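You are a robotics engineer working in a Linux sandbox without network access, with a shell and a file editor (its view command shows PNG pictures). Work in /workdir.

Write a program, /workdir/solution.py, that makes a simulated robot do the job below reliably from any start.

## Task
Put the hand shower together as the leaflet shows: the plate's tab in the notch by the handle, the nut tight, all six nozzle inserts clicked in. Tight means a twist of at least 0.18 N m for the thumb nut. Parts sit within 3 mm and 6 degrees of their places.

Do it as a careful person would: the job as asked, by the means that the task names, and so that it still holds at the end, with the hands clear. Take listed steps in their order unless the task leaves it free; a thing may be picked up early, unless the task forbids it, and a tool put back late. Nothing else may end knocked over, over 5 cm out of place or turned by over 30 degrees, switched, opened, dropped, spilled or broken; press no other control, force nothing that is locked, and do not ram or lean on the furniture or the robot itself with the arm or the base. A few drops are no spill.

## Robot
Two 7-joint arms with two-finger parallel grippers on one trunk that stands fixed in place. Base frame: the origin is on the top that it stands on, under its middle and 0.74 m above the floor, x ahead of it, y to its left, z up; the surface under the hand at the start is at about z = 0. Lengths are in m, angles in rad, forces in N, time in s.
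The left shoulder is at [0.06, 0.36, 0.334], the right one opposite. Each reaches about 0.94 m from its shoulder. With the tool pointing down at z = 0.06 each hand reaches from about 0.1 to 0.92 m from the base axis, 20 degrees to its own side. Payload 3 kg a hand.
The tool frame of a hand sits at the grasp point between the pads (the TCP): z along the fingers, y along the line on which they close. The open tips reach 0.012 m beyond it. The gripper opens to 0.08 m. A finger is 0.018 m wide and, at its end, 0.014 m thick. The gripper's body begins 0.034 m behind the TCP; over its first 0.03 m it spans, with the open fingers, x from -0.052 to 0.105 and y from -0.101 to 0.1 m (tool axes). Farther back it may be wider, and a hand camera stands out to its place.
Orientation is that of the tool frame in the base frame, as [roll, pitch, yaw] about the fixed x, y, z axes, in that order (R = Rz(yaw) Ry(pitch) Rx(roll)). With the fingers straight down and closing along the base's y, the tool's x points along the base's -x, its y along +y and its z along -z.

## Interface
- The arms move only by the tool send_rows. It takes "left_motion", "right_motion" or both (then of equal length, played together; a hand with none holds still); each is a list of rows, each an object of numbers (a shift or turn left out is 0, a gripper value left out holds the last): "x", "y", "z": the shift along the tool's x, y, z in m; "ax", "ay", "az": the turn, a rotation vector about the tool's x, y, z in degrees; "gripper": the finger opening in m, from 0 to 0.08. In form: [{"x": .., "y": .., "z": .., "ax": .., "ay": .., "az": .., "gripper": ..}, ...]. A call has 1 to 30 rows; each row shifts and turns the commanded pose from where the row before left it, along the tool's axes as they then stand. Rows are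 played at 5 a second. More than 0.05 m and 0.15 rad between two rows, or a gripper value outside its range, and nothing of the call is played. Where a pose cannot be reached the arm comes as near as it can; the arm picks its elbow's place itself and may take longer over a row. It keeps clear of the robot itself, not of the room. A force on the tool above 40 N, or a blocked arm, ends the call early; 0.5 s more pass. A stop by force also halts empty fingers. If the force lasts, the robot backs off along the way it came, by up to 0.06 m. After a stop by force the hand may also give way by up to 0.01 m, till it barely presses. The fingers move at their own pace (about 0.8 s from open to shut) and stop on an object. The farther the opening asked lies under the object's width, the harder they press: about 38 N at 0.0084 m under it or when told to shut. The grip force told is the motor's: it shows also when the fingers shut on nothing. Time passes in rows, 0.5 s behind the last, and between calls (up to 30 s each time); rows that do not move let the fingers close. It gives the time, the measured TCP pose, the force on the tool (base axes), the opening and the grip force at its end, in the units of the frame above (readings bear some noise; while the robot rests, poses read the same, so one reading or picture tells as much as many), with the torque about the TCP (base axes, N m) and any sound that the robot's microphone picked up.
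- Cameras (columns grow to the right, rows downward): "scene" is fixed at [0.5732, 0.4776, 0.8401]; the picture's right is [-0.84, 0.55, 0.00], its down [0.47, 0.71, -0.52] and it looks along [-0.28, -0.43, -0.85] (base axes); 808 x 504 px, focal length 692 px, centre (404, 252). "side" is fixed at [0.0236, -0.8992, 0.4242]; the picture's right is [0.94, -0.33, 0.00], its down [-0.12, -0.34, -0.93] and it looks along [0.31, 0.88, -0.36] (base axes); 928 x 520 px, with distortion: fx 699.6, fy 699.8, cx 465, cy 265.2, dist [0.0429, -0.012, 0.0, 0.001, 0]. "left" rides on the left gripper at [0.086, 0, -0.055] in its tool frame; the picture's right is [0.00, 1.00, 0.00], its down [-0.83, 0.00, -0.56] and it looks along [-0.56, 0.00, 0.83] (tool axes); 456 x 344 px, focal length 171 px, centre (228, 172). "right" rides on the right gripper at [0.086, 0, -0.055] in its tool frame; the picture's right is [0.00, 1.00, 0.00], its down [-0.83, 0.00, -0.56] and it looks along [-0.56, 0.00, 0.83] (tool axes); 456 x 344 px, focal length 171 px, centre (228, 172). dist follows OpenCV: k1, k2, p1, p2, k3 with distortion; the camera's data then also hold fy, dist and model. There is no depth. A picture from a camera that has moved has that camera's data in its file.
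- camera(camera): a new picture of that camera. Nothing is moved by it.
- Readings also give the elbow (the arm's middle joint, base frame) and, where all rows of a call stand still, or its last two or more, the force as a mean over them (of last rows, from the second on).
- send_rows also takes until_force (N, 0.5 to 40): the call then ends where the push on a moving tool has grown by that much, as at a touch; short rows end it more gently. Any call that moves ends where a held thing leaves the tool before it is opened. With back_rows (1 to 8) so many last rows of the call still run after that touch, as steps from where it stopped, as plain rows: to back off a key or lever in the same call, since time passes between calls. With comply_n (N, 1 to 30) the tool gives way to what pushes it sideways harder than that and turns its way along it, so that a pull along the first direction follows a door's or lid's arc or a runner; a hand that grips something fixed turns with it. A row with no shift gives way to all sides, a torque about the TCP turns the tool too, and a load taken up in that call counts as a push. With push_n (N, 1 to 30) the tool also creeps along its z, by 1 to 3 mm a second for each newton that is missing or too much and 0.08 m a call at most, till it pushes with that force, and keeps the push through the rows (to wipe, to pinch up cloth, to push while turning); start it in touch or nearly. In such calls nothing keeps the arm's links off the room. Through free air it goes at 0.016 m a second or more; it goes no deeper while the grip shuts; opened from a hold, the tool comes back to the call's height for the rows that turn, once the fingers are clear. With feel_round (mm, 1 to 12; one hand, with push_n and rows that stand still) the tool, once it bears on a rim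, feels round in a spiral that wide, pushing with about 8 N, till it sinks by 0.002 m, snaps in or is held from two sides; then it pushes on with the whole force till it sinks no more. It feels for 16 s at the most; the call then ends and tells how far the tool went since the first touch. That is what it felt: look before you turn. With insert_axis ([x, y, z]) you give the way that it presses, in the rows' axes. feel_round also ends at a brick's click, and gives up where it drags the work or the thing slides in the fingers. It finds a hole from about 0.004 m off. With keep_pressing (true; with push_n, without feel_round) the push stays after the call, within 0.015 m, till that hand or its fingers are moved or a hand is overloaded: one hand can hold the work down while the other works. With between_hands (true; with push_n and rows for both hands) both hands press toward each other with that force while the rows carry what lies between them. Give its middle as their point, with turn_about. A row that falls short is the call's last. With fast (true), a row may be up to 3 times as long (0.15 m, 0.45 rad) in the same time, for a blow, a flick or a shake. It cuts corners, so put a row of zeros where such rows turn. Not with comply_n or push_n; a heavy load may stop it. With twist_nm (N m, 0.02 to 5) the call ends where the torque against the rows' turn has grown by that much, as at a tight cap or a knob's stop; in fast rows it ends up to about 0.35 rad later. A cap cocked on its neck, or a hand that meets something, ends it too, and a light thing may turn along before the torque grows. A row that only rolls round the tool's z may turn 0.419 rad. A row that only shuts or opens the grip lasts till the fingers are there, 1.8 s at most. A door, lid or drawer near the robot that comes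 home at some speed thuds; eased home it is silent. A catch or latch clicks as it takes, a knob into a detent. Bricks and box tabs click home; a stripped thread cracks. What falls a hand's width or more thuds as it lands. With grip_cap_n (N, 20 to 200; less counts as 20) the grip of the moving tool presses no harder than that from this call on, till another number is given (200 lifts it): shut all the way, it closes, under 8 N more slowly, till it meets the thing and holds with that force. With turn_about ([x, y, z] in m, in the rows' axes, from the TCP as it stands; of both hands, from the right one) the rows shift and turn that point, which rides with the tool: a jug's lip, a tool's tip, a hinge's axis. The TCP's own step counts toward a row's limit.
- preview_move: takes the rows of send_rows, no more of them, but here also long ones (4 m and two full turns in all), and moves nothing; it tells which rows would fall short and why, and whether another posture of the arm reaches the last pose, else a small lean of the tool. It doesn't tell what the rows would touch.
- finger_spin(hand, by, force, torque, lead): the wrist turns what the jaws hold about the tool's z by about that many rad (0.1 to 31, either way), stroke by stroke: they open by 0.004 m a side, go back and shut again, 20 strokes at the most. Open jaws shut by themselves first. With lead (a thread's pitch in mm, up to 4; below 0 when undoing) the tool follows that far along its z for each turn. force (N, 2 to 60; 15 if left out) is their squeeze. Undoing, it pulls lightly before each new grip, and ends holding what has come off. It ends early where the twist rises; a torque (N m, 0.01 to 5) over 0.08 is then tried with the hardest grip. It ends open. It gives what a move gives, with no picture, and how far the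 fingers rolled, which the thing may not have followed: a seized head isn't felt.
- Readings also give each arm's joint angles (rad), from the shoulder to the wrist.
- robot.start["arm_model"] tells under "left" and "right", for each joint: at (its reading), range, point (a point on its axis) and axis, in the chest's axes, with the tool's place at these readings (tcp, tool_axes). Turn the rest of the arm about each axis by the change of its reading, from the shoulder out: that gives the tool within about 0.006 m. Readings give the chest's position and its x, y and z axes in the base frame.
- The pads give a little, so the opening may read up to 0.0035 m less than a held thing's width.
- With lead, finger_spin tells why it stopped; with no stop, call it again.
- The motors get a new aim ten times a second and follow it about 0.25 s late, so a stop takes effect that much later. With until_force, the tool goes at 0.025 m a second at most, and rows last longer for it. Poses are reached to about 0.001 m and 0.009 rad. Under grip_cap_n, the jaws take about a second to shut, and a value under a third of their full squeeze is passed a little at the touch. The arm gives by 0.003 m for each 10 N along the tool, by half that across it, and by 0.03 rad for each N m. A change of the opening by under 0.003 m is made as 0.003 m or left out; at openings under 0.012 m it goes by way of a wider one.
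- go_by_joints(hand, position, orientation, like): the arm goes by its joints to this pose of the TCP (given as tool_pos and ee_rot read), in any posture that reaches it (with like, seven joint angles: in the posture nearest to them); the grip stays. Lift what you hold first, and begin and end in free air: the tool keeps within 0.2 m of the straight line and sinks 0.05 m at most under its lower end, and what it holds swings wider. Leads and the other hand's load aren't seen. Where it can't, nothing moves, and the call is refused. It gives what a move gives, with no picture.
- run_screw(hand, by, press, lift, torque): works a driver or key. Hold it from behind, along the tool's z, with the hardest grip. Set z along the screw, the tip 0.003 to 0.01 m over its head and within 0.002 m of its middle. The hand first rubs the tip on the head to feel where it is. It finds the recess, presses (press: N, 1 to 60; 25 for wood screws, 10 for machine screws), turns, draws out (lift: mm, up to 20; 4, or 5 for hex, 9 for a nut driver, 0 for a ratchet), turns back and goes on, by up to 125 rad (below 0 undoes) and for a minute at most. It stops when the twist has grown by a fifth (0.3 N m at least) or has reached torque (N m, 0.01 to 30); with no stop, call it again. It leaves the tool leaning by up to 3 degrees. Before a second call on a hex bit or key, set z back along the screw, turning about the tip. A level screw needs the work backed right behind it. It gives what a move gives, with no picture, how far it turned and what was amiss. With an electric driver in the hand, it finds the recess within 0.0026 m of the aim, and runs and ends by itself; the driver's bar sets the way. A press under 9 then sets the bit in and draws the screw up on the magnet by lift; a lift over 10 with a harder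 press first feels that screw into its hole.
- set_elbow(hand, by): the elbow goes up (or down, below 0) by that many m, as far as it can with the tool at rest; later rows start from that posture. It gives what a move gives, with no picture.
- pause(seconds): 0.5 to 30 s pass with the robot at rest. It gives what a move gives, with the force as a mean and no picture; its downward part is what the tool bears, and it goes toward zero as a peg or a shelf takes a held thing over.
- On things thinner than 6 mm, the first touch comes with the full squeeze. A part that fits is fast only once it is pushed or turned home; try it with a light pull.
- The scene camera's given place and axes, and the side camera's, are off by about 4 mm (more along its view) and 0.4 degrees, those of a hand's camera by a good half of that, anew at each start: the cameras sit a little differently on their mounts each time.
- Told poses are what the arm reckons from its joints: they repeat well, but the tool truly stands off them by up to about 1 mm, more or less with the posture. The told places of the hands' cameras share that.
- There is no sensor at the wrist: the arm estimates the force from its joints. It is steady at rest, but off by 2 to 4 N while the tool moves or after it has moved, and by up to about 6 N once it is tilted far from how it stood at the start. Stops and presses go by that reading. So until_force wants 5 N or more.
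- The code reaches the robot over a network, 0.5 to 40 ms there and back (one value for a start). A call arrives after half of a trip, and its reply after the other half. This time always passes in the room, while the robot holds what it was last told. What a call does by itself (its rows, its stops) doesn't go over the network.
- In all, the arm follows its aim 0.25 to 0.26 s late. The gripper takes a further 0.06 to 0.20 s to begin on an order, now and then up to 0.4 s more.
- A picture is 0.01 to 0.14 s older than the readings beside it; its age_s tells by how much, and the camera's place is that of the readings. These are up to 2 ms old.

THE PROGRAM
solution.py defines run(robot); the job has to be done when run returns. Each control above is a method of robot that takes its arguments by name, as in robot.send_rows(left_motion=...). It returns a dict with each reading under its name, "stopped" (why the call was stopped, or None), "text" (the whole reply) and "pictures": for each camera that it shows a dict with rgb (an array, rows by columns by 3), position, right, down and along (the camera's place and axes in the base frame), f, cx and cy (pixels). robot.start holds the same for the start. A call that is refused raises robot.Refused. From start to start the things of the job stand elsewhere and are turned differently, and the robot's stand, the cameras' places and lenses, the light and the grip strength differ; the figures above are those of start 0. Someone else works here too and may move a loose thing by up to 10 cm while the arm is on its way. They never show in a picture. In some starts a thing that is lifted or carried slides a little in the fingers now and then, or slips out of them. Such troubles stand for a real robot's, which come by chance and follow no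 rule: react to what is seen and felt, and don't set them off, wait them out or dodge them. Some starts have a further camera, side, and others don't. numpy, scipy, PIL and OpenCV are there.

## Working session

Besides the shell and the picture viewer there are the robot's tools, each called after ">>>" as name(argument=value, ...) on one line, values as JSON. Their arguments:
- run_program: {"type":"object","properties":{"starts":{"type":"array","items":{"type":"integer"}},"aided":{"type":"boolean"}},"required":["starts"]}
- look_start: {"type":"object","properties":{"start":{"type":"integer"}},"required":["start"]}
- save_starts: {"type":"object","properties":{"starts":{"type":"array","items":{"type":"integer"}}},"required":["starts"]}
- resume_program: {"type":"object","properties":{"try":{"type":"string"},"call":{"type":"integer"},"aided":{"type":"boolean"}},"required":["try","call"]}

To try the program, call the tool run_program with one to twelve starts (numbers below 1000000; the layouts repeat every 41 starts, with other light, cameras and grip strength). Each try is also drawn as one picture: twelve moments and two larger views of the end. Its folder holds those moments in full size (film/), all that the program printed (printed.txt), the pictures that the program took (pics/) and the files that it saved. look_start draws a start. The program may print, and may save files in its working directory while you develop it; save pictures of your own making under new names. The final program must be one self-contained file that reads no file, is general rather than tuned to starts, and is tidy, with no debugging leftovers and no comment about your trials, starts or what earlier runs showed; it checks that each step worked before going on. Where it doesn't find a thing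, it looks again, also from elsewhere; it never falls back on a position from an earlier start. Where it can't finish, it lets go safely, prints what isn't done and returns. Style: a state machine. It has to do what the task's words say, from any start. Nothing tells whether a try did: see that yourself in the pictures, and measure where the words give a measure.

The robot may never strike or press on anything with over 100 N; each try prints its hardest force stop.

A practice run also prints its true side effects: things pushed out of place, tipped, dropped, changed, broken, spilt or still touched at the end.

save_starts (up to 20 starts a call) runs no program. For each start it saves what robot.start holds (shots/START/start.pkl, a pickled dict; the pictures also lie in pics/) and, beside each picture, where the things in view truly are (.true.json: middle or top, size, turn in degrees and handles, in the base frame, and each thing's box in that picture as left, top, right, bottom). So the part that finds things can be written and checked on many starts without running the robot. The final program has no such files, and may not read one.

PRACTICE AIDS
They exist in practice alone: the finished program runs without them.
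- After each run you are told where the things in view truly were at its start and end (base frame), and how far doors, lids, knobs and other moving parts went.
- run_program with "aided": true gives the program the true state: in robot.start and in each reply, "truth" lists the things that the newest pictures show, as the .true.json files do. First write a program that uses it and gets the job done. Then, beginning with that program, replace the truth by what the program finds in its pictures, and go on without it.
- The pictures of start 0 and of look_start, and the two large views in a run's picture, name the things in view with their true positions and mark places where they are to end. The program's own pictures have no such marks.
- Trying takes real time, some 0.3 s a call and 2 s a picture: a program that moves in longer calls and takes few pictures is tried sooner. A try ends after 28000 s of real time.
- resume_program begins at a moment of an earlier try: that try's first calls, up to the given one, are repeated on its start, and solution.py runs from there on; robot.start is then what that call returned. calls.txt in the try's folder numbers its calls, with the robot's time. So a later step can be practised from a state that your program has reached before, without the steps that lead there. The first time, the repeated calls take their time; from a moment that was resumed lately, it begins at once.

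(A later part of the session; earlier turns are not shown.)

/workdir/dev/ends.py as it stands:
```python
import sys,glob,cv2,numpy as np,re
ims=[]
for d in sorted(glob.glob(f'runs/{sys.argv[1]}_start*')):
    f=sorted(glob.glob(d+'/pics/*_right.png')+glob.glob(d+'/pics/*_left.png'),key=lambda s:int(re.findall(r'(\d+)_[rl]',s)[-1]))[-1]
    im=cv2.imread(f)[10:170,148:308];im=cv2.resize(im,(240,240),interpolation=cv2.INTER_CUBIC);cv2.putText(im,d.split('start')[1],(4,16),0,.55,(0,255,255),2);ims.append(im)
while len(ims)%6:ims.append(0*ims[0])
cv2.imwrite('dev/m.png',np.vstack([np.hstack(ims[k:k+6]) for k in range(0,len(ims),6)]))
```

View /workdir/dev/m.png

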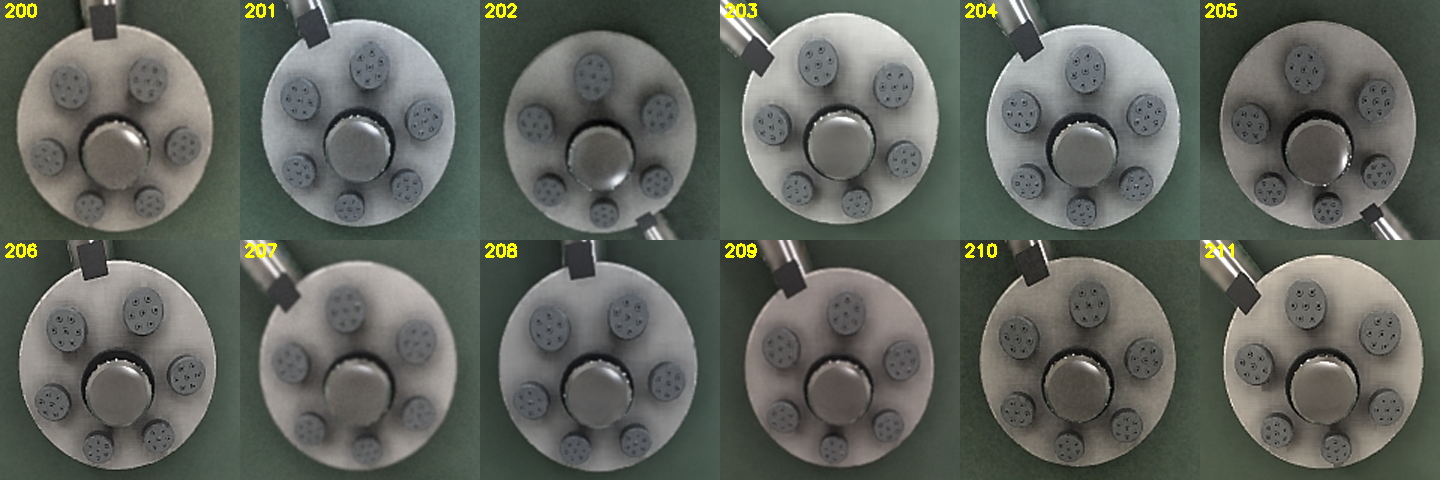

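>>> run_program(starts=[212,213,214,215,216,217,218,219,220,221,222,223])

```text
start 212: the program ran to its end; ended at 576 s after 426 calls; force stops 0; side effects: none; picture: runs/071_start212/film.png
truly, at the start (base frame, m): shower body middle [0.217, -0.281, 0.028], turned -110.0 degrees; flow disc middle [0.144, -0.059, 0.005], turned -115.0 degrees; rotor middle [0.249, -0.038, 0.006], turned -77.0 degrees; face plate middle [0.361, -0.042, 0.01], turned -32.0 degrees; spray ring middle [0.369, 0.084, 0.004], turned -97.0 degrees; nozzle insert middle [0.349, -0.425, 0.015], turned -90.0 degrees; nozzle insert middle [0.349, -0.48, 0.015], turned -90.0 degrees; nozzle insert middle [0.349, -0.535, 0.015], turned -90.0 degrees; nozzle insert middle [0.401, -0.425, 0.015], turned -90.0 degrees; nozzle insert middle [0.401, -0.48, 0.015], turned -90.0 degrees; nozzle insert middle [0.401, -0.535, 0.015], turned -90.0 degrees; thumb nut middle [0.25, -0.567, 0.006], turned -67.0 degrees; leaflet middle [0.581, -0.281, 0.133], turned -88.0 degrees
truly, at the end (base frame, m): shower body middle [0.285, 0.042, 0.028], turned -105.0 degrees; flow disc middle [0.303, 0.113, 0.017], turned -49.0 degrees; rotor middle [0.304, 0.113, 0.027], turned -98.0 degrees; face plate middle [0.302, 0.11, 0.04], turned -104.0 degrees; spray ring middle [0.303, 0.113, 0.044], turned -128.0 degrees; nozzle insert middle [0.34, 0.104, 0.041], turned -105.0 degrees; nozzle insert middle [0.266, 0.122, 0.041], turned 61.0 degrees; nozzle insert middle [0.329, 0.14, 0.041], turned -59.0 degrees; nozzle insert middle [0.313, 0.076, 0.041], turned 1.0 degrees; nozzle insert middle [0.276, 0.086, 0.041], turned -74.0 degrees; nozzle insert middle [0.293, 0.15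, 0.041], turned 15.0 degrees; thumb nut middle [0.303, 0.113, 0.055], turned -139.0 degrees
flow disc fitted
rotor fitted
face plate fitted
spray ring fitted
thumb nut fitted
nozzle insert fitted
nozzle insert fitted
nozzle insert fitted
nozzle insert fitted
nozzle insert fitted
nozzle insert fitted
The hand shower is put together.

start 213: the program ran to its end; ended at 586 s after 465 calls; force stops 0; side effects: none; picture: runs/071_start213/film.png
truly, at the start (base frame, m): shower body middle [0.292, -0.308, 0.028], turned -81.0 degrees; flow disc middle [0.357, -0.068, 0.005], turned -93.0 degrees; rotor middle [0.319, 0.015, 0.006], turned -115.0 degrees; face plate middle [0.444, 0.063, 0.01], turned -94.0 degrees; spray ring middle [0.276, 0.083, 0.004], turned -103.0 degrees; nozzle insert middle [0.399, -0.375, 0.015], turned -90.0 degrees; nozzle insert middle [0.399, -0.43, 0.015], turned -90.0 degrees; nozzle insert middle [0.399, -0.485, 0.015], turned -90.0 degrees; nozzle insert middle [0.451, -0.375, 0.015], turned -90.0 degrees; nozzle insert middle [0.451, -0.43, 0.015], turned -90.0 degrees; nozzle insert middle [0.451, -0.485, 0.015], turned -90.0 degrees; thumb nut middle [0.317, -0.487, 0.006], turned -125.0 degrees; leaflet middle [0.606, -0.244, 0.133], turned -87.0 degrees
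truly, at the end (base frame, m): shower body middle [0.295, 0.038, 0.028], turned -98.0 degrees; flow disc middle [0.304, 0.11, 0.017], turned -126.0 degrees; rotor middle [0.304, 0.11, 0.027], turned -146.0 degrees; face plate middle [0.304, 0.107, 0.04], turned -98.0 degrees; spray ring middle [0.304, 0.111, 0.044], turned -60.0 degrees; nozzle insert middle [0.319, 0.075, 0.041], turned -127.0 degrees; nozzle insert middle [0.29, 0.146, 0.041], turned -8.0 degrees; nozzle insert middle [0.328, 0.141, 0.041], turned -82.0 degrees; nozzle insert middle [0.342, 0.105, 0.041], turned 52.0 degrees; nozzle insert middle [0.281, 0.081, 0.041], turned -83.0 degrees; nozzle insert middle [0.267, 0.116, 0.041], turned 71.0 degrees; thumb nut middle [0.304, 0.11, 0.055], turned 165.0 degrees
flow disc fitted
rotor fitted
pick: no grip on the face plate: the fingers are 0.000 apart
pick: the face plate is no longer there
face plate fitted
spray ring fitted
thumb nut fitted
nozzle insert fitted
nozzle insert fitted
nozzle insert fitted
nozzle insert fitted
nozzle insert fitted
nozzle insert fitted
The hand shower is put together.

start 214: the program ran to its end; ended at 730 s after 561 calls; force stops 0; side effects: none; picture: runs/071_start214/film.png
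truly, at the start (base frame, m): shower body middle [0.232, -0.282, 0.028], turned -100.0 degrees; flow disc middle [0.113, -0.043, 0.005], turned -76.0 degrees; rotor middle [0.137, 0.069, 0.006], turned -73.0 degrees; face plate middle [0.378, 0.062, 0.01], turned -95.0 degrees; spray ring middle [0.204, 0.155, 0.004], turned -54.0 degrees; nozzle insert middle [0.349, -0.375, 0.015], turned -90.0 degrees; nozzle insert middle [0.349, -0.43, 0.015], turned -90.0 degrees; nozzle insert middle [0.349, -0.485, 0.015], turned -90.0 degrees; nozzle insert middle [0.401, -0.375, 0.015], turned -90.0 degrees; nozzle insert middle [0.401, -0.43, 0.015], turned -90.0 degrees; nozzle insert middle [0.401, -0.485, 0.015], turned -90.0 degrees; thumb nut middle [0.133, -0.508, 0.006], turned -111.0 degrees; leaflet middle [0.593, -0.165, 0.133], turned -89.0 degrees
truly, at the end (base frame, m): shower body middle [0.284, 0.04, 0.028], turned -101.0 degrees; flow disc middle [0.298, 0.112, 0.017], turned -94.0 degrees; rotor middle [0.298, 0.112, 0.027], turned 31.0 degrees; face plate middle [0.298, 0.109, 0.04], turned -101.0 degrees; spray ring middle [0.299, 0.112, 0.044], turned 109.0 degrees; nozzle insert middle [0.323, 0.14, 0.041], turned 114.0 degrees; nozzle insert middle [0.286, 0.148, 0.041], turned -162.0 degrees; nozzle insert middle [0.261, 0.119, 0.041], turned -153.0 degrees; nozzle insert middle [0.336, 0.104, 0.041], turned 48.0 degrees; nozzle insert middle [0.31, 0.076, 0.041], turned -17.0 degrees; nozzle insert middle [0.273, 0.083, 0.041], turned -86.0 degrees; thumb nut middle [0.298, 0.112, 0.055], turned -135.0 degrees
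flow disc fitted
rotor fitted
face plate fitted
spray ring fitted
thumb nut fitted
nozzle insert fitted
nozzle insert fitted
nozzle insert fitted
nozzle insert fitted
put_in_hole: the nozzle insert left the fingers
the nozzle insert is not in its place
the nozzle insert lay tilted by 90 degrees
the nozzle insert lay tilted by 59 degrees
nozzle insert fitted
nozzle insert fitted
The hand shower is put together.

start 215: the program ran to its end; ended at 580 s after 448 calls; force stops 0; side effects: none; picture: runs/071_start215/film.png
truly, at the start (base frame, m): shower body middle [0.218, -0.293, 0.028], turned -111.0 degrees; flow disc middle [0.225, -0.049, 0.005], turned -94.0 degrees; rotor middle [0.105, -0.048, 0.006], turned -62.0 degrees; face plate middle [0.375, -0.005, 0.01], turned -85.0 degrees; spray ring middle [0.214, 0.045, 0.004], turned -112.0 degrees; nozzle insert middle [0.349, -0.425, 0.015], turned -90.0 degrees; nozzle insert middle [0.349, -0.48, 0.015], turned -90.0 degrees; nozzle insert middle [0.349, -0.535, 0.015], turned -90.0 degrees; nozzle insert middle [0.401, -0.425, 0.015], turned -90.0 degrees; nozzle insert middle [0.401, -0.48, 0.015], turned -90.0 degrees; nozzle insert middle [0.401, -0.535, 0.015], turned -90.0 degrees; thumb nut middle [0.218, -0.479, 0.006], turned -77.0 degrees; leaflet middle [0.584, -0.26, 0.133], turned -95.0 degrees
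truly, at the end (base frame, m): shower body middle [0.278, 0.05, 0.028], turned -105.0 degrees; flow disc middle [0.297, 0.121, 0.017], turned -58.0 degrees; rotor middle [0.297, 0.12, 0.027], turned -39.0 degrees; face plate middle [0.296, 0.118, 0.04], turned -105.0 degrees; spray ring middle [0.297, 0.121, 0.044], turned -173.0 degrees; nozzle insert middle [0.27, 0.094, 0.041], turned 134.0 degrees; nozzle insert middle [0.287, 0.158, 0.041], turned 2.0 degrees; nozzle insert middle [0.333, 0.111, 0.041], turned 64.0 degrees; nozzle insert middle [0.306, 0.085, 0.041], turned 0.0 degrees; nozzle insert middle [0.26, 0.131, 0.041], turned 44.0 degrees; nozzle insert middle [0.324, 0.148, 0.041], turned -55.0 degrees; thumb nut middle [0.297, 0.121, 0.055], turned -150.0 degrees
flow disc fitted
rotor fitted
face plate fitted
spray ring fitted
thumb nut fitted
nozzle insert fitted
nozzle insert fitted
nozzle insert fitted
nozzle insert fitted
nozzle insert fitted
nozzle insert fitted
The hand shower is put together.

start 216: the program ran to its end; ended at 574 s after 446 calls; force stops 0; side effects: none; picture: runs/071_start216/film.png
truly, at the start (base frame, m): shower body middle [0.229, -0.283, 0.028], turned -96.0 degrees; flow disc middle [0.225, -0.039, 0.005], turned -117.0 degrees; rotor middle [0.251, 0.038, 0.006], turned -61.0 degrees; face plate middle [0.38, -0.005, 0.01], turned -85.0 degrees; spray ring middle [0.172, 0.121, 0.004], turned -52.0 degrees; nozzle insert middle [0.349, -0.375, 0.015], turned -90.0 degrees; nozzle insert middle [0.349, -0.43, 0.015], turned -90.0 degrees; nozzle insert middle [0.349, -0.485, 0.015], turned -90.0 degrees; nozzle insert middle [0.401, -0.375, 0.015], turned -90.0 degrees; nozzle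 insert middle [0.401, -0.43, 0.015], turned -90.0 degrees; nozzle insert middle [0.401, -0.485, 0.015], turned -90.0 degrees; thumb nut middle [0.173, -0.507, 0.006], turned -105.0 degrees; leaflet middle [0.594, -0.215, 0.133], turned -83.0 degrees
truly, at the end (base frame, m): shower body middle [0.287, 0.04, 0.028], turned -104.0 degrees; flow disc middle [0.305, 0.111, 0.017], turned -79.0 degrees; rotor middle [0.305, 0.111, 0.027], turned -114.0 degrees; face plate middle [0.304, 0.108, 0.04], turned -104.0 degrees; spray ring middle [0.304, 0.112, 0.044], turned 6.0 degrees; nozzle insert middle [0.315, 0.075, 0.041], turned 92.0 degrees; nozzle insert middle [0.278, 0.084, 0.041], turned 137.0 degrees; nozzle insert middle [0.294, 0.148, 0.041], turned 2.0 degrees; nozzle insert middle [0.342, 0.103, 0.041], turned 31.0 degrees; nozzle insert middle [0.331, 0.139, 0.041], turned -89.0 degrees; nozzle insert middle [0.268, 0.121, 0.041], turned 63.0 degrees; thumb nut middle [0.304, 0.111, 0.055], turned -129.0 degrees
flow disc fitted
rotor fitted
face plate fitted
spray ring fitted
thumb nut fitted
nozzle insert fitted
nozzle insert fitted
nozzle insert fitted
nozzle insert fitted
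nozzle insert fitted
nozzle insert fitted
The hand shower is put together.

start 217: the program ran to its end; ended at 552 s after 438 calls; force stops 0; side effects: none; picture: runs/071_start217/film.png
truly, at the start (base frame, m): shower body middle [0.216, -0.274, 0.028], turned -89.0 degrees; flow disc middle [0.164, -0.09, 0.005], turned -59.0 degrees; rotor middle [0.325, 0.055, 0.006], turned -91.0 degrees; face plate middle [0.372, -0.092, 0.01], turned -43.0 degrees; spray ring middle [0.294, 0.129, 0.004], turned -117.0 degrees; nozzle insert middle [0.349, -0.425, 0.015], turned -90.0 degrees; nozzle insert middle [0.349, -0.48, 0.015], turned -90.0 degrees; nozzle insert middle [0.349, -0.535, 0.015], turned -90.0 degrees; nozzle insert middle [0.401, -0.425, 0.015], turned -90.0 degrees; nozzle insert middle [0.401, -0.48, 0.015], turned -90.0 degrees; nozzle insert middle [0.401, -0.535, 0.015], turned -90.0 degrees; thumb nut middle [0.155, -0.455, 0.006], turned -53.0 degrees; leaflet middle [0.597, -0.292, 0.133], turned -94.0 degrees
truly, at the end (base frame, m): shower body middle [0.282, 0.04, 0.028], turned -103.0 degrees; flow disc middle [0.298, 0.11, 0.017], turned -57.0 degrees; rotor middle [0.298, 0.11, 0.027], turned 180.0 degrees; face plate middle [0.298, 0.108, 0.04], turned -102.0 degrees; spray ring middle [0.299, 0.112, 0.044], turned -132.0 degrees; nozzle insert middle [0.31, 0.075, 0.041], turned 107.0 degrees; nozzle insert middle [0.261, 0.119, 0.041], turned 1.0 degrees; nozzle insert middle [0.324, 0.139, 0.041], turned -57.0 degrees; nozzle insert middle [0.336, 0.103, 0.041], turned 62.0 degrees; nozzle insert middle [0.273, 0.083, 0.041], turned -73.0 degrees; nozzle insert middle [0.287, 0.147, 0.041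], turned 18.0 degrees; thumb nut middle [0.298, 0.111, 0.055], turned -65.0 degrees
flow disc fitted
rotor fitted
face plate fitted
spray ring fitted
thumb nut fitted
nozzle insert fitted
nozzle insert fitted
nozzle insert fitted
nozzle insert fitted
nozzle insert fitted
nozzle insert fitted
The hand shower is put together.

start 218: the program ran to its end; ended at 672 s after 514 calls; force stops 0; side effects: none; picture: runs/071_start218/film.png
truly, at the start (base frame, m): shower body middle [0.2, -0.243, 0.028], turned -90.0 degrees; flow disc middle [0.069, -0.083, 0.005], turned -110.0 degrees; rotor middle [0.089, 0.004, 0.006], turned -87.0 degrees; face plate middle [0.298, 0.043, 0.01], turned -58.0 degrees; spray ring middle [0.115, 0.167, 0.004], turned -88.0 degrees; nozzle insert middle [0.299, -0.375, 0.015], turned -90.0 degrees; nozzle insert middle [0.299, -0.43, 0.015], turned -90.0 degrees; nozzle insert middle [0.299, -0.485, 0.015], turned -90.0 degrees; nozzle insert middle [0.351, -0.375, 0.015], turned -90.0 degrees; nozzle insert middle [0.351, -0.43, 0.015], turned -90.0 degrees; nozzle insert middle [0.351, -0.485, 0.015], turned -90.0 degrees; thumb nut middle [0.063, -0.478, 0.006], turned -52.0 degrees; leaflet middle [0.544, -0.113, 0.133], turned -93.0 degrees
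truly, at the end (base frame, m): shower body middle [0.277, 0.041, 0.028], turned -110.0 degrees; flow disc middle [0.302, 0.109, 0.017], turned -116.0 degrees; rotor middle [0.303, 0.109, 0.027], turned 180.0 degrees; face plate middle [0.301, 0.107, 0.04], turned -110.0 degrees; spray ring middle [0.303, 0.11, 0.044], turned 106.0 degrees; nozzle insert middle [0.309, 0.073, 0.041], turned -170.0 degrees; nozzle insert middle [0.273, 0.086, 0.041], turned 145.0 degrees; nozzle insert middle [0.332, 0.134, 0.041], turned 144.0 degrees; nozzle insert middle [0.338, 0.097, 0.041], turned -111.0 degrees; nozzle insert middle [0.267, 0.123, 0.041], turned -111.0 degrees; nozzle insert middle [0.296, 0.148, 0.041], turned 24.0 degrees; thumb nut middle [0.302, 0.11, 0.055], turned -88.0 degrees
flow disc fitted
rotor fitted
face plate fitted
spray ring fitted
thumb nut fitted
nozzle insert fitted
nozzle insert fitted
nozzle insert fitted
nozzle insert fitted
nozzle insert fitted
nozzle insert fitted
The hand shower is put together.

start 219: the program ran to its end; ended at 643 s after 482 calls; force stops 0; side effects: none; picture: runs/071_start219/film.png
truly, at the start (base frame, m): shower body middle [0.227, -0.278, 0.028], turned -106.0 degrees; flow disc middle [0.216, -0.075, 0.005], turned -101.0 degrees; rotor middle [0.082, -0.056, 0.006], turned -125.0 degrees; face plate middle [0.355, -0.005, 0.01], turned -62.0 degrees; spray ring middle [0.255, 0.155, 0.004], turned -62.0 degrees; nozzle insert middle [0.349, -0.425, 0.015], turned -90.0 degrees; nozzle insert middle [0.349, -0.48, 0.015], turned -90.0 degrees; nozzle insert middle [0.349, -0.535, 0.015], turned -90.0 degrees; nozzle insert middle [0.401, -0.425, 0.015], turned -90.0 degrees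; nozzle insert middle [0.401, -0.48, 0.015], turned -90.0 degrees; nozzle insert middle [0.401, -0.535, 0.015], turned -90.0 degrees; thumb nut middle [0.11, -0.466, 0.006], turned -128.0 degrees; leaflet middle [0.565, -0.12, 0.133], turned -94.0 degrees
truly, at the end (base frame, m): shower body middle [0.282, 0.035, 0.028], turned -98.0 degrees; rotor middle [0.292, 0.108, 0.027], turned -43.0 degrees; face plate middle [0.291, 0.105, 0.04], turned -98.0 degrees; spray ring middle [0.292, 0.109, 0.044], turned 104.0 degrees; nozzle insert middle [0.306, 0.073, 0.041], turned 97.0 degrees; nozzle insert middle [0.277, 0.143, 0.041], turned 37.0 degrees; nozzle insert middle [0.329, 0.103, 0.041], turned 67.0 degrees; nozzle insert middle [0.269, 0.078, 0.041], turned 67.0 degrees; nozzle insert middle [0.254, 0.113, 0.041], turned 68.0 degrees; nozzle insert middle [0.315, 0.138, 0.041], turned -52.0 degrees; thumb nut middle [0.292, 0.108, 0.055], turned -143.0 degrees
flow disc fitted
rotor fitted
face plate fitted
spray ring fitted
thumb nut fitted
nozzle insert fitted
nozzle insert fitted
nozzle insert fitted
nozzle insert fitted
nozzle insert fitted
nozzle insert fitted
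The hand shower is put together.

start 220: the program ran to its end; ended at 824 s after 621 calls; force stops 0; side effects: none; picture: runs/071_start220/film.png
truly, at the start (base frame, m): shower body middle [0.206, -0.241, 0.028], turned -93.0 degrees; flow disc middle [0.275, 0.056, 0.005], turned -94.0 degrees; rotor middle [0.139, 0.028, 0.006], turned -100.0 degrees; face plate middle [0.384, 0.02, 0.01], turned -84.0 degrees; spray ring middle [0.228, 0.231, 0.004], turned -127.0 degrees; nozzle insert middle [0.349, -0.325, 0.015], turned -90.0 degrees; nozzle insert middle [0.349, -0.38, 0.015], turned -90.0 degrees; nozzle insert middle [0.349, -0.435, 0.015], turned -90.0 degrees; nozzle insert middle [0.401, -0.325, 0.015], turned -90.0 degrees; nozzle insert middle [0.401, -0.38, 0.015], turned -90.0 degrees; nozzle insert middle [0.401, -0.435, 0.015], turned -90.0 degrees; thumb nut middle [0.198, -0.454, 0.006], turned -83.0 degrees; leaflet middle [0.599, -0.055, 0.133], turned -92.0 degrees
truly, at the end (base frame, m): shower body middle [0.296, 0.048, 0.028], turned -94.0 degrees; flow disc middle [0.301, 0.121, 0.017], turned -126.0 degrees; rotor middle [0.301, 0.121, 0.027], turned -84.0 degrees; face plate middle [0.301, 0.118, 0.04], turned -95.0 degrees; spray ring middle [0.301, 0.121, 0.044], turned 93.0 degrees; nozzle insert middle [0.323, 0.152, 0.041], turned 134.0 degrees; nozzle insert middle [0.318, 0.087, 0.041], turned -141.0 degrees; nozzle insert middle [0.264, 0.124, 0.041], turned -92.0 degrees; nozzle insert middle [0.285, 0.156, 0.041], turned -155.0 degrees; nozzle insert middle [0.34, 0.118, 0.041], turned 7.0 degrees; nozzle insert middle [0.28, 0.09, 0.041], turned -65.0 degrees; thumb nut middle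 [0.301, 0.121, 0.055], turned -130.0 degrees
flow disc fitted
rotor fitted
pick: no grip on the face plate: the fingers are 0.000 apart
pick: the face plate is no longer there
face plate fitted
spray ring fitted
thumb nut fitted
put_in_hole: the nozzle insert left the fingers
the nozzle insert is not in its place
the nozzle insert lay tilted by 180 degrees
the nozzle insert lay tilted by 180 degrees
the nozzle insert lay tilted by 60 degrees
the nozzle insert lay tilted by 60 degrees
nozzle insert fitted
nozzle insert fitted
nozzle insert fitted
nozzle insert fitted
nozzle insert fitted
nozzle insert fitted
The hand shower is put together.

start 221: the program ran to its end; ended at 637 s after 479 calls; force stops 0; side effects: none; picture: runs/071_start221/film.png
truly, at the start (base frame, m): shower body middle [0.257, -0.286, 0.028], turned -93.0 degrees; flow disc middle [0.099, -0.154, 0.005], turned -112.0 degrees; rotor middle [0.158, -0.01, 0.006], turned -91.0 degrees; face plate middle [0.347, -0.029, 0.01], turned -66.0 degrees; spray ring middle [0.163, 0.112, 0.004], turned -80.0 degrees; nozzle insert middle [0.349, -0.425, 0.015], turned -90.0 degrees; nozzle insert middle [0.349, -0.48, 0.015], turned -90.0 degrees; nozzle insert middle [0.349, -0.535, 0.015], turned -90.0 degrees; nozzle insert middle [0.401, -0.425, 0.015], turned -90.0 degrees; nozzle insert middle [0.401, -0.48, 0.015], turned -90.0 degrees; nozzle insert middle [0.401, -0.535, 0.015], turned -90.0 degrees; thumb nut middle [0.22, -0.524, 0.006], turned -105.0 degrees; leaflet middle [0.558, -0.26, 0.133], turned -91.0 degrees
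truly, at the end (base frame, m): shower body middle [0.296, 0.038, 0.028], turned -95.0 degrees; flow disc middle [0.303, 0.111, 0.017], turned -54.0 degrees; rotor middle [0.302, 0.111, 0.027], turned -78.0 degrees; face plate middle [0.302, 0.107, 0.04], turned -94.0 degrees; spray ring middle [0.302, 0.111, 0.044], turned 100.0 degrees; nozzle insert middle [0.318, 0.076, 0.041], turned 117.0 degrees; nozzle insert middle [0.285, 0.145, 0.041], turned 60.0 degrees; nozzle insert middle [0.34, 0.108, 0.041], turned 71.0 degrees; nozzle insert middle [0.281, 0.079, 0.041], turned -47.0 degrees; nozzle insert middle [0.264, 0.113, 0.041], turned 54.0 degrees; nozzle insert middle [0.323, 0.142, 0.041], turned -64.0 degrees; thumb nut middle [0.302, 0.111, 0.055], turned -146.0 degrees
flow disc fitted
rotor fitted
face plate fitted
spray ring fitted
thumb nut fitted
nozzle insert fitted
nozzle insert fitted
nozzle insert fitted
nozzle insert fitted
nozzle insert fitted
nozzle insert fitted
The hand shower is put together.

start 222: the program ran to its end; ended at 570 s after 438 calls; force stops 0; side effects: none; picture: runs/071_start222/film.png
truly, at the start (base frame, m): shower body middle [0.252, -0.285, 0.028], turned -85.0 degrees; flow disc middle [0.236, -0.053, 0.005], turned -116.0 degrees; rotor middle [0.169, -0.038, 0.006], turned -81.0 degrees; face plate middle [0.367, -0.008, 0.01], turned -72.0 degrees; spray ring middle [0.168, 0.08, 0.004], turned -91.0 degrees; nozzle insert middle [0.349, -0.425, 0.015], turned -90.0 degrees; nozzle insert middle [0.349, -0.48, 0.015], turned -90.0 degrees; nozzle insert middle [0.349, -0.535, 0.015], turned -90.0 degrees; nozzle insert middle [0.401, -0.425, 0.015], turned -90.0 degrees; nozzle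 insert middle [0.401, -0.48, 0.015], turned -90.0 degrees; nozzle insert middle [0.401, -0.535, 0.015], turned -90.0 degrees; thumb nut middle [0.165, -0.564, 0.006], turned -126.0 degrees; leaflet middle [0.579, -0.187, 0.133], turned -88.0 degrees
truly, at the end (base frame, m): shower body middle [0.289, 0.04, 0.028], turned -100.0 degrees; face plate middle [0.301, 0.109, 0.04], turned -99.0 degrees; spray ring middle [0.301, 0.113, 0.044], turned 118.0 degrees; nozzle insert middle [0.315, 0.077, 0.041], turned 80.0 degrees; nozzle insert middle [0.288, 0.148, 0.041], turned -9.0 degrees; nozzle insert middle [0.339, 0.106, 0.041], turned 66.0 degrees; nozzle insert middle [0.277, 0.083, 0.041], turned 65.0 degrees; nozzle insert middle [0.264, 0.118, 0.041], turned 50.0 degrees; nozzle insert middle [0.325, 0.142, 0.041], turned -53.0 degrees; thumb nut middle [0.301, 0.112, 0.055], turned 149.0 degrees
flow disc fitted
rotor fitted
face plate fitted
spray ring fitted
thumb nut fitted
nozzle insert fitted
nozzle insert fitted
nozzle insert fitted
nozzle insert fitted
nozzle insert fitted
nozzle insert fitted
The hand shower is put together.

start 223: the program ran to its end; ended at 677 s after 515 calls; force stops 0; side effects: none; picture: runs/071_start223/film.png
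truly, at the start (base frame, m): shower body middle [0.238, -0.305, 0.028], turned -93.0 degrees; flow disc middle [0.115, -0.171, 0.005], turned -112.0 degrees; rotor middle [0.21, -0.072, 0.006], turned -108.0 degrees; face plate middle [0.365, -0.056, 0.01], turned -66.0 degrees; spray ring middle [0.18, 0.063, 0.004], turned -91.0 degrees; nozzle insert middle [0.349, -0.425, 0.015], turned -90.0 degrees; nozzle insert middle [0.349, -0.48, 0.015], turned -90.0 degrees; nozzle insert middle [0.349, -0.535, 0.015], turned -90.0 degrees; nozzle insert middle [0.401, -0.425, 0.015], turned -90.0 degrees; nozzle insert middle [0.401, -0.48, 0.015], turned -90.0 degrees; nozzle insert middle [0.401, -0.535, 0.015], turned -90.0 degrees; thumb nut middle [0.119, -0.526, 0.006], turned -60.0 degrees; leaflet middle [0.593, -0.065, 0.133], turned -84.0 degrees
truly, at the end (base frame, m): shower body middle [0.288, 0.042, 0.028], turned -102.0 degrees; flow disc middle [0.303, 0.113, 0.017], turned 178.0 degrees; rotor middle [0.303, 0.113, 0.027], turned -118.0 degrees; face plate middle [0.303, 0.111, 0.04], turned -102.0 degrees; spray ring middle [0.303, 0.114, 0.044], turned -111.0 degrees; nozzle insert middle [0.278, 0.086, 0.041], turned 138.0 degrees; nozzle insert middle [0.292, 0.15, 0.041], turned 18.0 degrees; nozzle insert middle [0.34, 0.106, 0.041], turned 62.0 degrees; nozzle insert middle [0.315, 0.078, 0.041], turned -73.0 degrees; nozzle insert middle [0.266, 0.122, 0.041], turned 65.0 degrees; nozzle insert middle [0.329, 0.142, 0.041], turned -57.0 degrees; thumb nut middle [0.303, 0.114, 0.055], turned -30.0 degrees
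flow disc fitted
rotor fitted
the face plate left the fingers
the face plate is not in its place
face plate fitted
put_on_stud: the spray ring left the fingers
the spray ring is not in its place
spray ring fitted
thumb nut fitted
nozzle insert fitted
nozzle insert fitted
nozzle insert fitted
nozzle insert fitted
nozzle insert fitted
nozzle insert fitted
The hand shower is put together.
```

```bash
cd /workdir && sed -n 880,1290p solution.py
```

```text
OUTER_SPOTS = {'left': [(0.14, 0.14), (0.33, 0.47), (0.5, 0.37)],      # where a dropped part may roll to
               'right': [(0.5, -0.52), (0.4, -0.76), (0.05, -0.68), (0.14, -0.14)]}
TAB_PLAY = np.radians(1.7)
NUT_PITCH, NUT_TURNS = 0.00125, 5.6
NUT_TORQUE = 0.3
INSERT_PROUD = 0.0065       # an insert that stands higher over its seat is not in its hole

# How the load sits in the hand: its foot in the tool frame, its yaw from the heading, the hand's lean.
Hold = namedtuple('Hold', 'point yaw lean')


def grasp_pose(part, point, heading, lean=0.0):
    """The tool pose that holds a part standing at point; with no part, the fingertips end just over point."""
    hold, depth = (part.hold, 0.016) if part else (0.013, 0.004)
    tips = 0.012 * (np.cos(lean) - 1) + 0.009 * abs(np.sin(lean))
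    return point + (hold + tips) * UP - depth * np.sin(lean) * ray(heading), pointing_down(heading, lean)


def grasp_route(part, point):
    """For a heading and a lean: the pose to look from, one just short of the grasp, and the grasp."""
    def route(choice):
        heading, lean = choice
        grasp = grasp_pose(part, point, heading, lean)
        return [(clear_of(grasp), pointing_down(heading, 0.5 * lean)), backed(grasp, 0.03), grasp]
    return route


def stray_routes(part, lie, to_turn, tries):
    """Routes to a dropped part, with their choices, the best first: across its level diameter, deep
    between the pads and in their middle. Every third try begins with the other directions."""
    yaws = [lie.yaw] if np.sin(lie.tilt) > 0.25 else HEADINGS
    ways = [[(yaw + k * np.pi, to_turn * TURNING_LEANS[k]) for yaw in yaws for k in (0, 1)],
            list(product(HEADINGS, [0.0])), list(product(HEADINGS, [-0.4, 0.5]))]
    shifts = 0, 0.006, 0.009 + 0.3 * part.width / 2
    for choices, shift, depth in product(ways[tries % 3 == 0:], shifts, (0.009, 0.004, 0.001)):
        foot = at_height(lie.middle, max(lie.middle[2] - depth, lie.floor + 0.001, 0.001))
        yield lambda choice: grasp_route(None, foot + shift * ray(choice[0]))(choice), choices


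def plate_routes(lie):
    """Routes to the boss of a dropped plate, with their choices: along its axis, else across its level diameter."""
    level = lie.yaw + np.radians([0, 20, -20, 180, 160, 200])
    for share, headings in ((1, HEADINGS), (0.5, level), (0, level), (-0.7, level)):
        def route(heading):
            axes = turn(2, lie.yaw) @ turn(1, share * lie.tilt) @ pointing_down(heading - lie.yaw)
            grasp = backed((lie.middle, axes), 0.006)
            return [(backed(grasp, 0.07)[0], pointing_down(heading)), backed(grasp, 0.03), grasp]
        yield route, headings


def view_pose(point, heading, height, slant):
    """The upright tool pose at this height whose camera sees point at this slant from straight down."""
    axes, camera_height = pointing_down(heading), height - CAMERA[2]
    camera = at_height(point, camera_height) + slant * (camera_height - point[2]) * ray(heading)
    return camera - axes @ CAMERA, axes


class Job:
    """The state machine. A state is a method that returns the next state. If it raises a Setback
    instead, the hand draws back and the state is entered again."""

    MOST_SETBACKS = 15      # for one part

    def __init__(self, robot):
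        readings = dict(robot.start)
        self.left, self.right = Arm(robot, 'left', readings), Arm(robot, 'right', readings)
        self.arm = self.right       # the arm at work
        self.to_fit = [DISC, ROTOR, PLATE, RING, NUT] + [INSERT] * 6
        self.empty_holes = list(range(6))
        self.places = {part: [] for part in self.to_fit}    # where loose parts were last seen
        self.strays = []            # points near which a dropped part may lie
        self.lost_at = WORK_SPOT    # where the hand was when it had the part no more
        self.head = None            # the axis of the body's head, and its handle's direction
        self.leaflet = None
        self.board = None           # in which the inserts stand
        self.in_hand = None         # the load's place in the tool frame
        self.nut_turns = 0.0
        self.secured = False        # whether the present nut is tight, or the insert has clicked
        self.tries = 0              # to grasp a stray, or to fit the load
        self.vain_searches = 0      # for a stray, since the last grasp
        self.setbacks = 0
        self.random = np.random.default_rng(0)

    def run(self):
        state = self.start
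        while state:
            try:
                state = state()
            except Setback as setback:
                self.set_back(f'{state.__name__}: {setback}')
                self.attempt(self.arm.draw_back)
            if state and self.setbacks > self.MOST_SETBACKS:
                state = self.give_up

    def set_back(self, reason):
        print(reason)
        self.setbacks += 1

    @property
    def part(self):
        return self.to_fit[0]

    # -- states

    def start(self):
        for arm in (self.left, self.right):
            point, axes = arm.pose
            height = max(point[2], 0.32)
            arm.move((at_height(point, height), axes), 0.005)
            arm.move((np.array([min(point[0], 0.36), point[1], height]), axes), 0.005)
        self.hand_work_to(self.left)
        return self.survey_table

    def survey_table(self):
        views = self.survey([DISC, ROTOR, PLATE, RING])
        self.leaflet = find_leaflet(views) or self.leaflet
        self.head = next(iter(scan(views, BODY_SHAPE)), self.head)
        if not (self.head and self.leaflet):
            raise Setback('the shower body or the leaflet is not in sight')
        return self.calibrate_left

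    def calibrate_left(self):
        if not self.search(PLATE):
            return self.survey_table
        self.places[PLATE] = [self.calibrate(PLATE.shape, self.places[PLATE].pop())]
        return self.pick

    def pick(self):
        part = self.part
        if part is NUT and not self.places[NUT]:
            return self.fetch_nut
        if part is NUT and not self.right.gripping:
            return self.hold_handle
        self.hand_work_to(self.right if part is INSERT else self.left)
        if not self.search(part):
            return self.fetch_stray
        grasps = self.upright_grasps()
        if not grasps:
            return self.lift_out
        view, place = self.take(grasps)
        if part is NUT and view.pit(place.point + part.height * UP) > 0.08:
            return self.turn_over
        return self.put_in_hole if part is INSERT else self.put_on_stud

    def lift_out(self):
        """Take a part that has to go elsewhere first, with the hand and the lean that reach it."""
        part = self.part
        if not self.search(part):
            return self.fetch_stray
        for arm in (self.arm, self.other_arm):
            self.hand_work_to(arm).open(part.width + 0.02)
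            self.prepare(leave_out=part)
            for lean in np.roll(LEANS, -self.setbacks):
                grasps = self.ranked(grasp_route(part, self.places[part][0].point), product(HEADINGS, (lean, -lean)))
                if grasps:
                    self.take(grasps)
                    return self.set_down
        self.places[part].pop(0)
        raise OutOfReach(f'the {part.name} is out of reach')

    def fetch_stray(self):
        """Take up a dropped part and bring it to a free spot. If it lies on its side or head there,
        it is taken with the hand leaning one way, to be set down leaning the other."""
        part = self.part
        usual, other = (self.right, self.left) if part in (NUT, INSERT) else (self.left, self.right)
        self.hand_work_to(other if self.vain_searches % 2 or self.setbacks % 9 > 6 else usual).open(part.width + 0.008)
        views, lie = self.find_stray()
        if not lie:
            return self.search_widely
        place = Place(at_height(lie.middle, 0), lie.yaw)
        if lie.tilt < 0.2 and lie.floor < 0.004 and part is INSERT:
            self.prepare()
            route = grasp_route(part, place.point)
            grasps = self.ranked(route, product(HEADINGS, [0.0]))
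            if grasps:
                self.grasp(route(self.enter(route, options=grasps)), place)
                return self.put_in_hole
        elif lie.tilt < 0.2 and lie.floor < 0.004:
            self.places[part] = scan(views, part.shape)
            if self.places[part]:
                return self.pick
        to_turn = part is not PLATE and apart(lie.middle, self.free_spot()) < 0.05
        self.grasp(self.go_over_stray(lie, to_turn), place, within=0.01)
        self.set_back(f'the {part.name} lay tilted by {np.degrees(lie.tilt):.0f} degrees')
        turned = to_turn and abs(self.in_hand.lean) > 0.1
        self.in_hand = self.in_hand._replace(lean=turned * (TURNING_LEANS.sum() - self.in_hand.lean))
        return self.set_down_stray

    def search_widely(self):
        """Look for a dropped part that has come to lie flat, out to the table's edges and the arms' bases.
        A missing insert is looked for again once the others are out of the way."""
        self.vain_searches += 1
        if self.part is INSERT:
            return self.pick if self.places[INSERT] and self.vain_searches > 2 else self.check
        self.survey([self.part], widely=True)
        return self.lift_out if self.places[self.part] else self.check

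    def turn_over(self):
        """Pass a part that is upside down to the right hand, which takes it from the opposite side."""
        part, giver, taker = self.part, self.left, self.right
        if not giver.load:
            self.hand_work_to(self.other_arm)
            return self.check
        heading = bearing(taker.planner.shoulder - giver.planner.shoulder)

        def offer(roll):
            axes = pointing_down(heading, np.pi / 2) @ turn(2, roll)
            return MEETING - axes @ self.in_hand.point, axes

        def grip(roll):
            axes = pointing_down(heading + np.pi, np.pi / 2) @ turn(2, roll)
            return MEETING + (part.hold - part.height) * ray(heading), axes

        self.arm = taker
        taker.draw_back()
        taker.open(part.width + 0.02)
        self.prepare()
        roll = self.enter(lambda roll: [backed(grip(roll), 0.1)], np.radians([45, -45]))
        self.arm = giver
        self.prepare()
        self.enter(lambda roll: [offer(roll)], [roll])
        taker.move(backed(grip(roll), 0.03))
        taken = not taker.feel(grip(roll)) and taker.shut(part.width)
        (giver if taken else taker).open(part.width + 0.02)
        self.attempt(lambda: taker.move(backed(grip(roll), 0.1), 0.005))
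        if not taken:
            raise Setback(f'the {taker.hand} hand does not get the {part.name}')
        taker.load, self.in_hand = part, Hold(np.array([0, 0, part.hold]), 0.0, 0.0)
        self.attempt(self.park)
        self.arm = taker
        self.set_back(f'the {part.name} lay upside down')
        return self.set_down

    def set_down(self):
        if not self.arm.load:
            return self.check
        place = self.lay_down()
        self.setbacks += 1
        if self.part is INSERT:
            return self.fetch_stray
        self.places[self.part].insert(0, place)
        return self.pick

    def set_down_stray(self):
        """Lay a stray down pointing along the table, where the hand has room to lean over it."""
        if not self.arm.load:
            return self.check
        self.lay_down(np.radians([75, 90, 105, 255, 270, 285]) - self.in_hand.yaw)
        return self.fetch_stray

    def put_on_stud(self):
        arm, part = self.arm, self.part
        if not arm.load:
            return self.check
        self.tries += 1
        if self.tries > 2:
            return self.set_down
        seat = self.line_up()
        if part is NUT:
            seat, self.nut_turns = raised(seat, NUT_TURNS * NUT_PITCH), 0.0
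        self.lower_to(seat, 0.0025 if part is NUT else 0.009)
        if part is NUT:
            return self.screw_down
        arm.let_go()
        return self.check

    def check(self):
        """Look whether the present part sits where it belongs."""
        part, notch, self.lost_at, self.tries = self.part, self.head.yaw, self.arm.pose[0], 0
        view = self.attempt(lambda: self.find_head(self.head_shape(with_part=True)))
        marks, enough = part.fitted or part.shape.marks[:1], 0.65 if part is INSERT else 0.8
        if not view or view.match(marks, self.seat_point(), self.head.yaw, 0.9).min() < enough:
            self.set_back(f'the {part.name} is not in its place')
            self.strays = []
            return self.fetch_stray
        if part is PLATE and abs(wrap(self.head.yaw - notch)) > TAB_PLAY:
            self.set_back("the plate's tab has missed the notch")
            self.places[PLATE], self.head = [Place(self.seat_point(), self.head.yaw)], Place(self.head.point, notch)
            return self.pick
        if part in (NUT, INSERT) and not self.secured:
            return self.grip_again if part is NUT else self.press_home
        print(f'{part.name} fitted')
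        self.to_fit.pop(0)
        self.setbacks, self.secured = 0, False
        if part is INSERT:
            self.empty_holes.pop(0)
        return self.finish if not self.to_fit else self.slide_body if part is RING else self.pick

    def slide_body(self):
        """Draw the body by its ring to where both arms reach it; the handle trails behind."""
        arm = self.hand_work_to(self.left)
        self.find_head()
        onward = np.clip(self.head.point[1] + 0.08 - WORK_SPOT[1], 0, 0.16)     # a second slide goes farther
        spot = WORK_SPOT + onward * np.array([0.5, 1, 0])

        def route(heading):
            grip, end = (grasp_pose(RING, at_height(point, RING.seat), heading) for point in (self.head.point, spot))
            return [view_pose(self.head.point, heading, 0.14, 0.2), raised(grip, 0.025), grip, end, raised(end, 0.04)]

        arm.open(RING.width + 0.02)
        self.prepare(leave_out='head')
        heading = self.enter(route, HEADINGS)
        self.see_head()
        _, above, grip, end, _ = route(heading)
        arm.move(above, 0.001)
        if arm.feel(grip) or not arm.shut(RING.width):
            raise Setback('no grip on the spray ring')
        arm.play(arm.rows_to([end], 0.008))
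        self.head = Place(at_height(arm.pose[0], 0), self.head.yaw)
        arm.let_go()
        return self.calibrate_right

    def calibrate_right(self):
        self.hand_work_to(self.right)
        self.find_head()
        self.head = self.calibrate(self.head_shape(), self.head)
        return self.pick

    def fetch_nut(self):
        """The right hand brings the nut to where the left can take it."""
        self.hand_work_to(self.right)
        self.survey([NUT, INSERT])
        return self.lift_out

    def hold_handle(self):
        arm = self.hand_work_to(self.right)
        self.find_head()
        point, along = self.head

        def route(choice):
            side, lean = choice
            axes = pointing_down(along + side * np.pi, lean if side else -lean)
            grip = at_height(point + 0.165 * ray(along), 0.022), axes
            return [(clear_of(grip), axes), backed(grip, 0.04), grip]

        arm.open(0.055)
        self.prepare(leave_out='head', also=[Post(point, 0.125, 0.085, 0.4)])
        grips = self.ranked(route, [(side, lean) for side in (0, 1) for lean in (0.45, 0.52, 0.6, 0.9, 1.0)])
        if not grips:
            self.set_back('the handle is out of reach')
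            return self.slide_body
        self.prepare(leave_out='head')
        _, near, grip = route(self.enter(route, options=grips))
        arm.move(near)
        if arm.feel(grip) or not arm.shut(HANDLE_WIDTH):
            raise Setback('no grip on the handle')
        self.arm = self.left
        return self.pick if self.places[NUT] else self.grip_again

    def screw_down(self):
        """Turn the nut stroke by stroke in a light grip, till it bears the twist of a firm one."""
        arm = self.arm
        if not arm.is_down:
            return self.put_on_stud
        arm.load, start = None, arm.pose
        while self.nut_turns < 2 * NUT_TURNS:
            if not arm.shut(NUT.width, 20):
                raise Setback('the thumb nut is not between the fingers')
            sink = NUT_PITCH / 15 if arm.pose[0][2] > NUT.seat + NUT.hold + 0.001 else 0
            resisted = arm.play([{'az': 24, 'z': sink}] * 6, twist_nm=0.2)['stopped']
            self.roll_back(start)
            if resisted or self.nut_turns > NUT_TURNS + 0.4:
                if all(self.bears_twist(start, rows) for rows in (25, 8, 8)):
                    if self.nut_turns < NUT_TURNS - 1.2:
                        raise Setback('the thumb nut jams')
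                    self.secured = True
                    arm.let_go()
                    return self.check
        self.nut_turns = NUT_TURNS
        raise Setback('the thumb nut does not get tight')

    def put_in_hole(self):
        arm = self.arm
        if not arm.load:
            return self.check
        self.tries += 1
        if self.tries > 2:
            return self.set_down
        seat = self.line_up()
        self.lower_to(seat, INSERT_PROUD)
        arm.press(22)
        arm.let_go()
        self.secured = arm.clicked
        return self.check

    def press_home(self):
        """Press with shut fingers on an insert that is in its hole, but has not clicked."""
        arm = self.arm
        arm.open(0.004)
        self.prepare(leave_out='head')
        heading = self.enter(self.fit_route(), self.fit_headings())
        self.see_head()
        top = self.seat_point() + (INSERT.height + 0.012) * UP, pointing_down(heading)
        arm.move(raised(top, 0.015), 0.0006)
        arm.feel(raised(top, -0.002), 8)
        if arm.pose[0][2] < top[0][2] + INSERT_PROUD:
            arm.press(24)
        arm.draw_back()
        if not arm.clicked:
            self.set_back('the insert does not click')
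            self.strays = [self.head.point]
            return self.fetch_stray
        self.secured = True
        return self.check

    def grip_again(self):
        """Take hold of a nut that is on the stud, but not yet tight."""
        arm = self.arm
        if arm is self.right or not self.right.gripping:
            return self.hold_handle
        arm.open(NUT.width + 0.009)
```

```bash
cd /workdir && python3 dev/ends.py 071 && cmp solution.py sol_v070.py && cmp solution.py runs/071_start223/solution.py && echo same && for d in runs/070_start* runs/071_start*; do echo -n "$d clicks: "; grep -c -i click $d/calls.txt; done; sed -n 1,5p runs/071_start223/calls.txt | cut -c1-250
```

```text
same
runs/070_start200 clicks: 0
runs/070_start201 clicks: 0
runs/070_start202 clicks: 0
runs/070_start203 clicks: 0
runs/070_start204 clicks: 0
runs/070_start205 clicks: 0
runs/070_start206 clicks: 0
runs/070_start207 clicks: 0
runs/070_start208 clicks: 0
runs/070_start209 clicks: 0
runs/070_start210 clicks: 0
runs/070_start211 clicks: 0
runs/071_start212 clicks: 0
runs/071_start213 clicks: 0
runs/071_start214 clicks: 0
runs/071_start215 clicks: 0
runs/071_start216 clicks: 0
runs/071_start217 clicks: 0
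runs/071_start218 clicks: 0
runs/071_start219 clicks: 0
runs/071_start220 clicks: 0
runs/071_start221 clicks: 0
runs/071_start222 clicks: 0
runs/071_start223 clicks: 0
1 1.3 s send_rows
2 3.0 s send_rows
3 3.8 s send_rows
4 4.5 s send_rows
5 6.5 s go_by_joints
```

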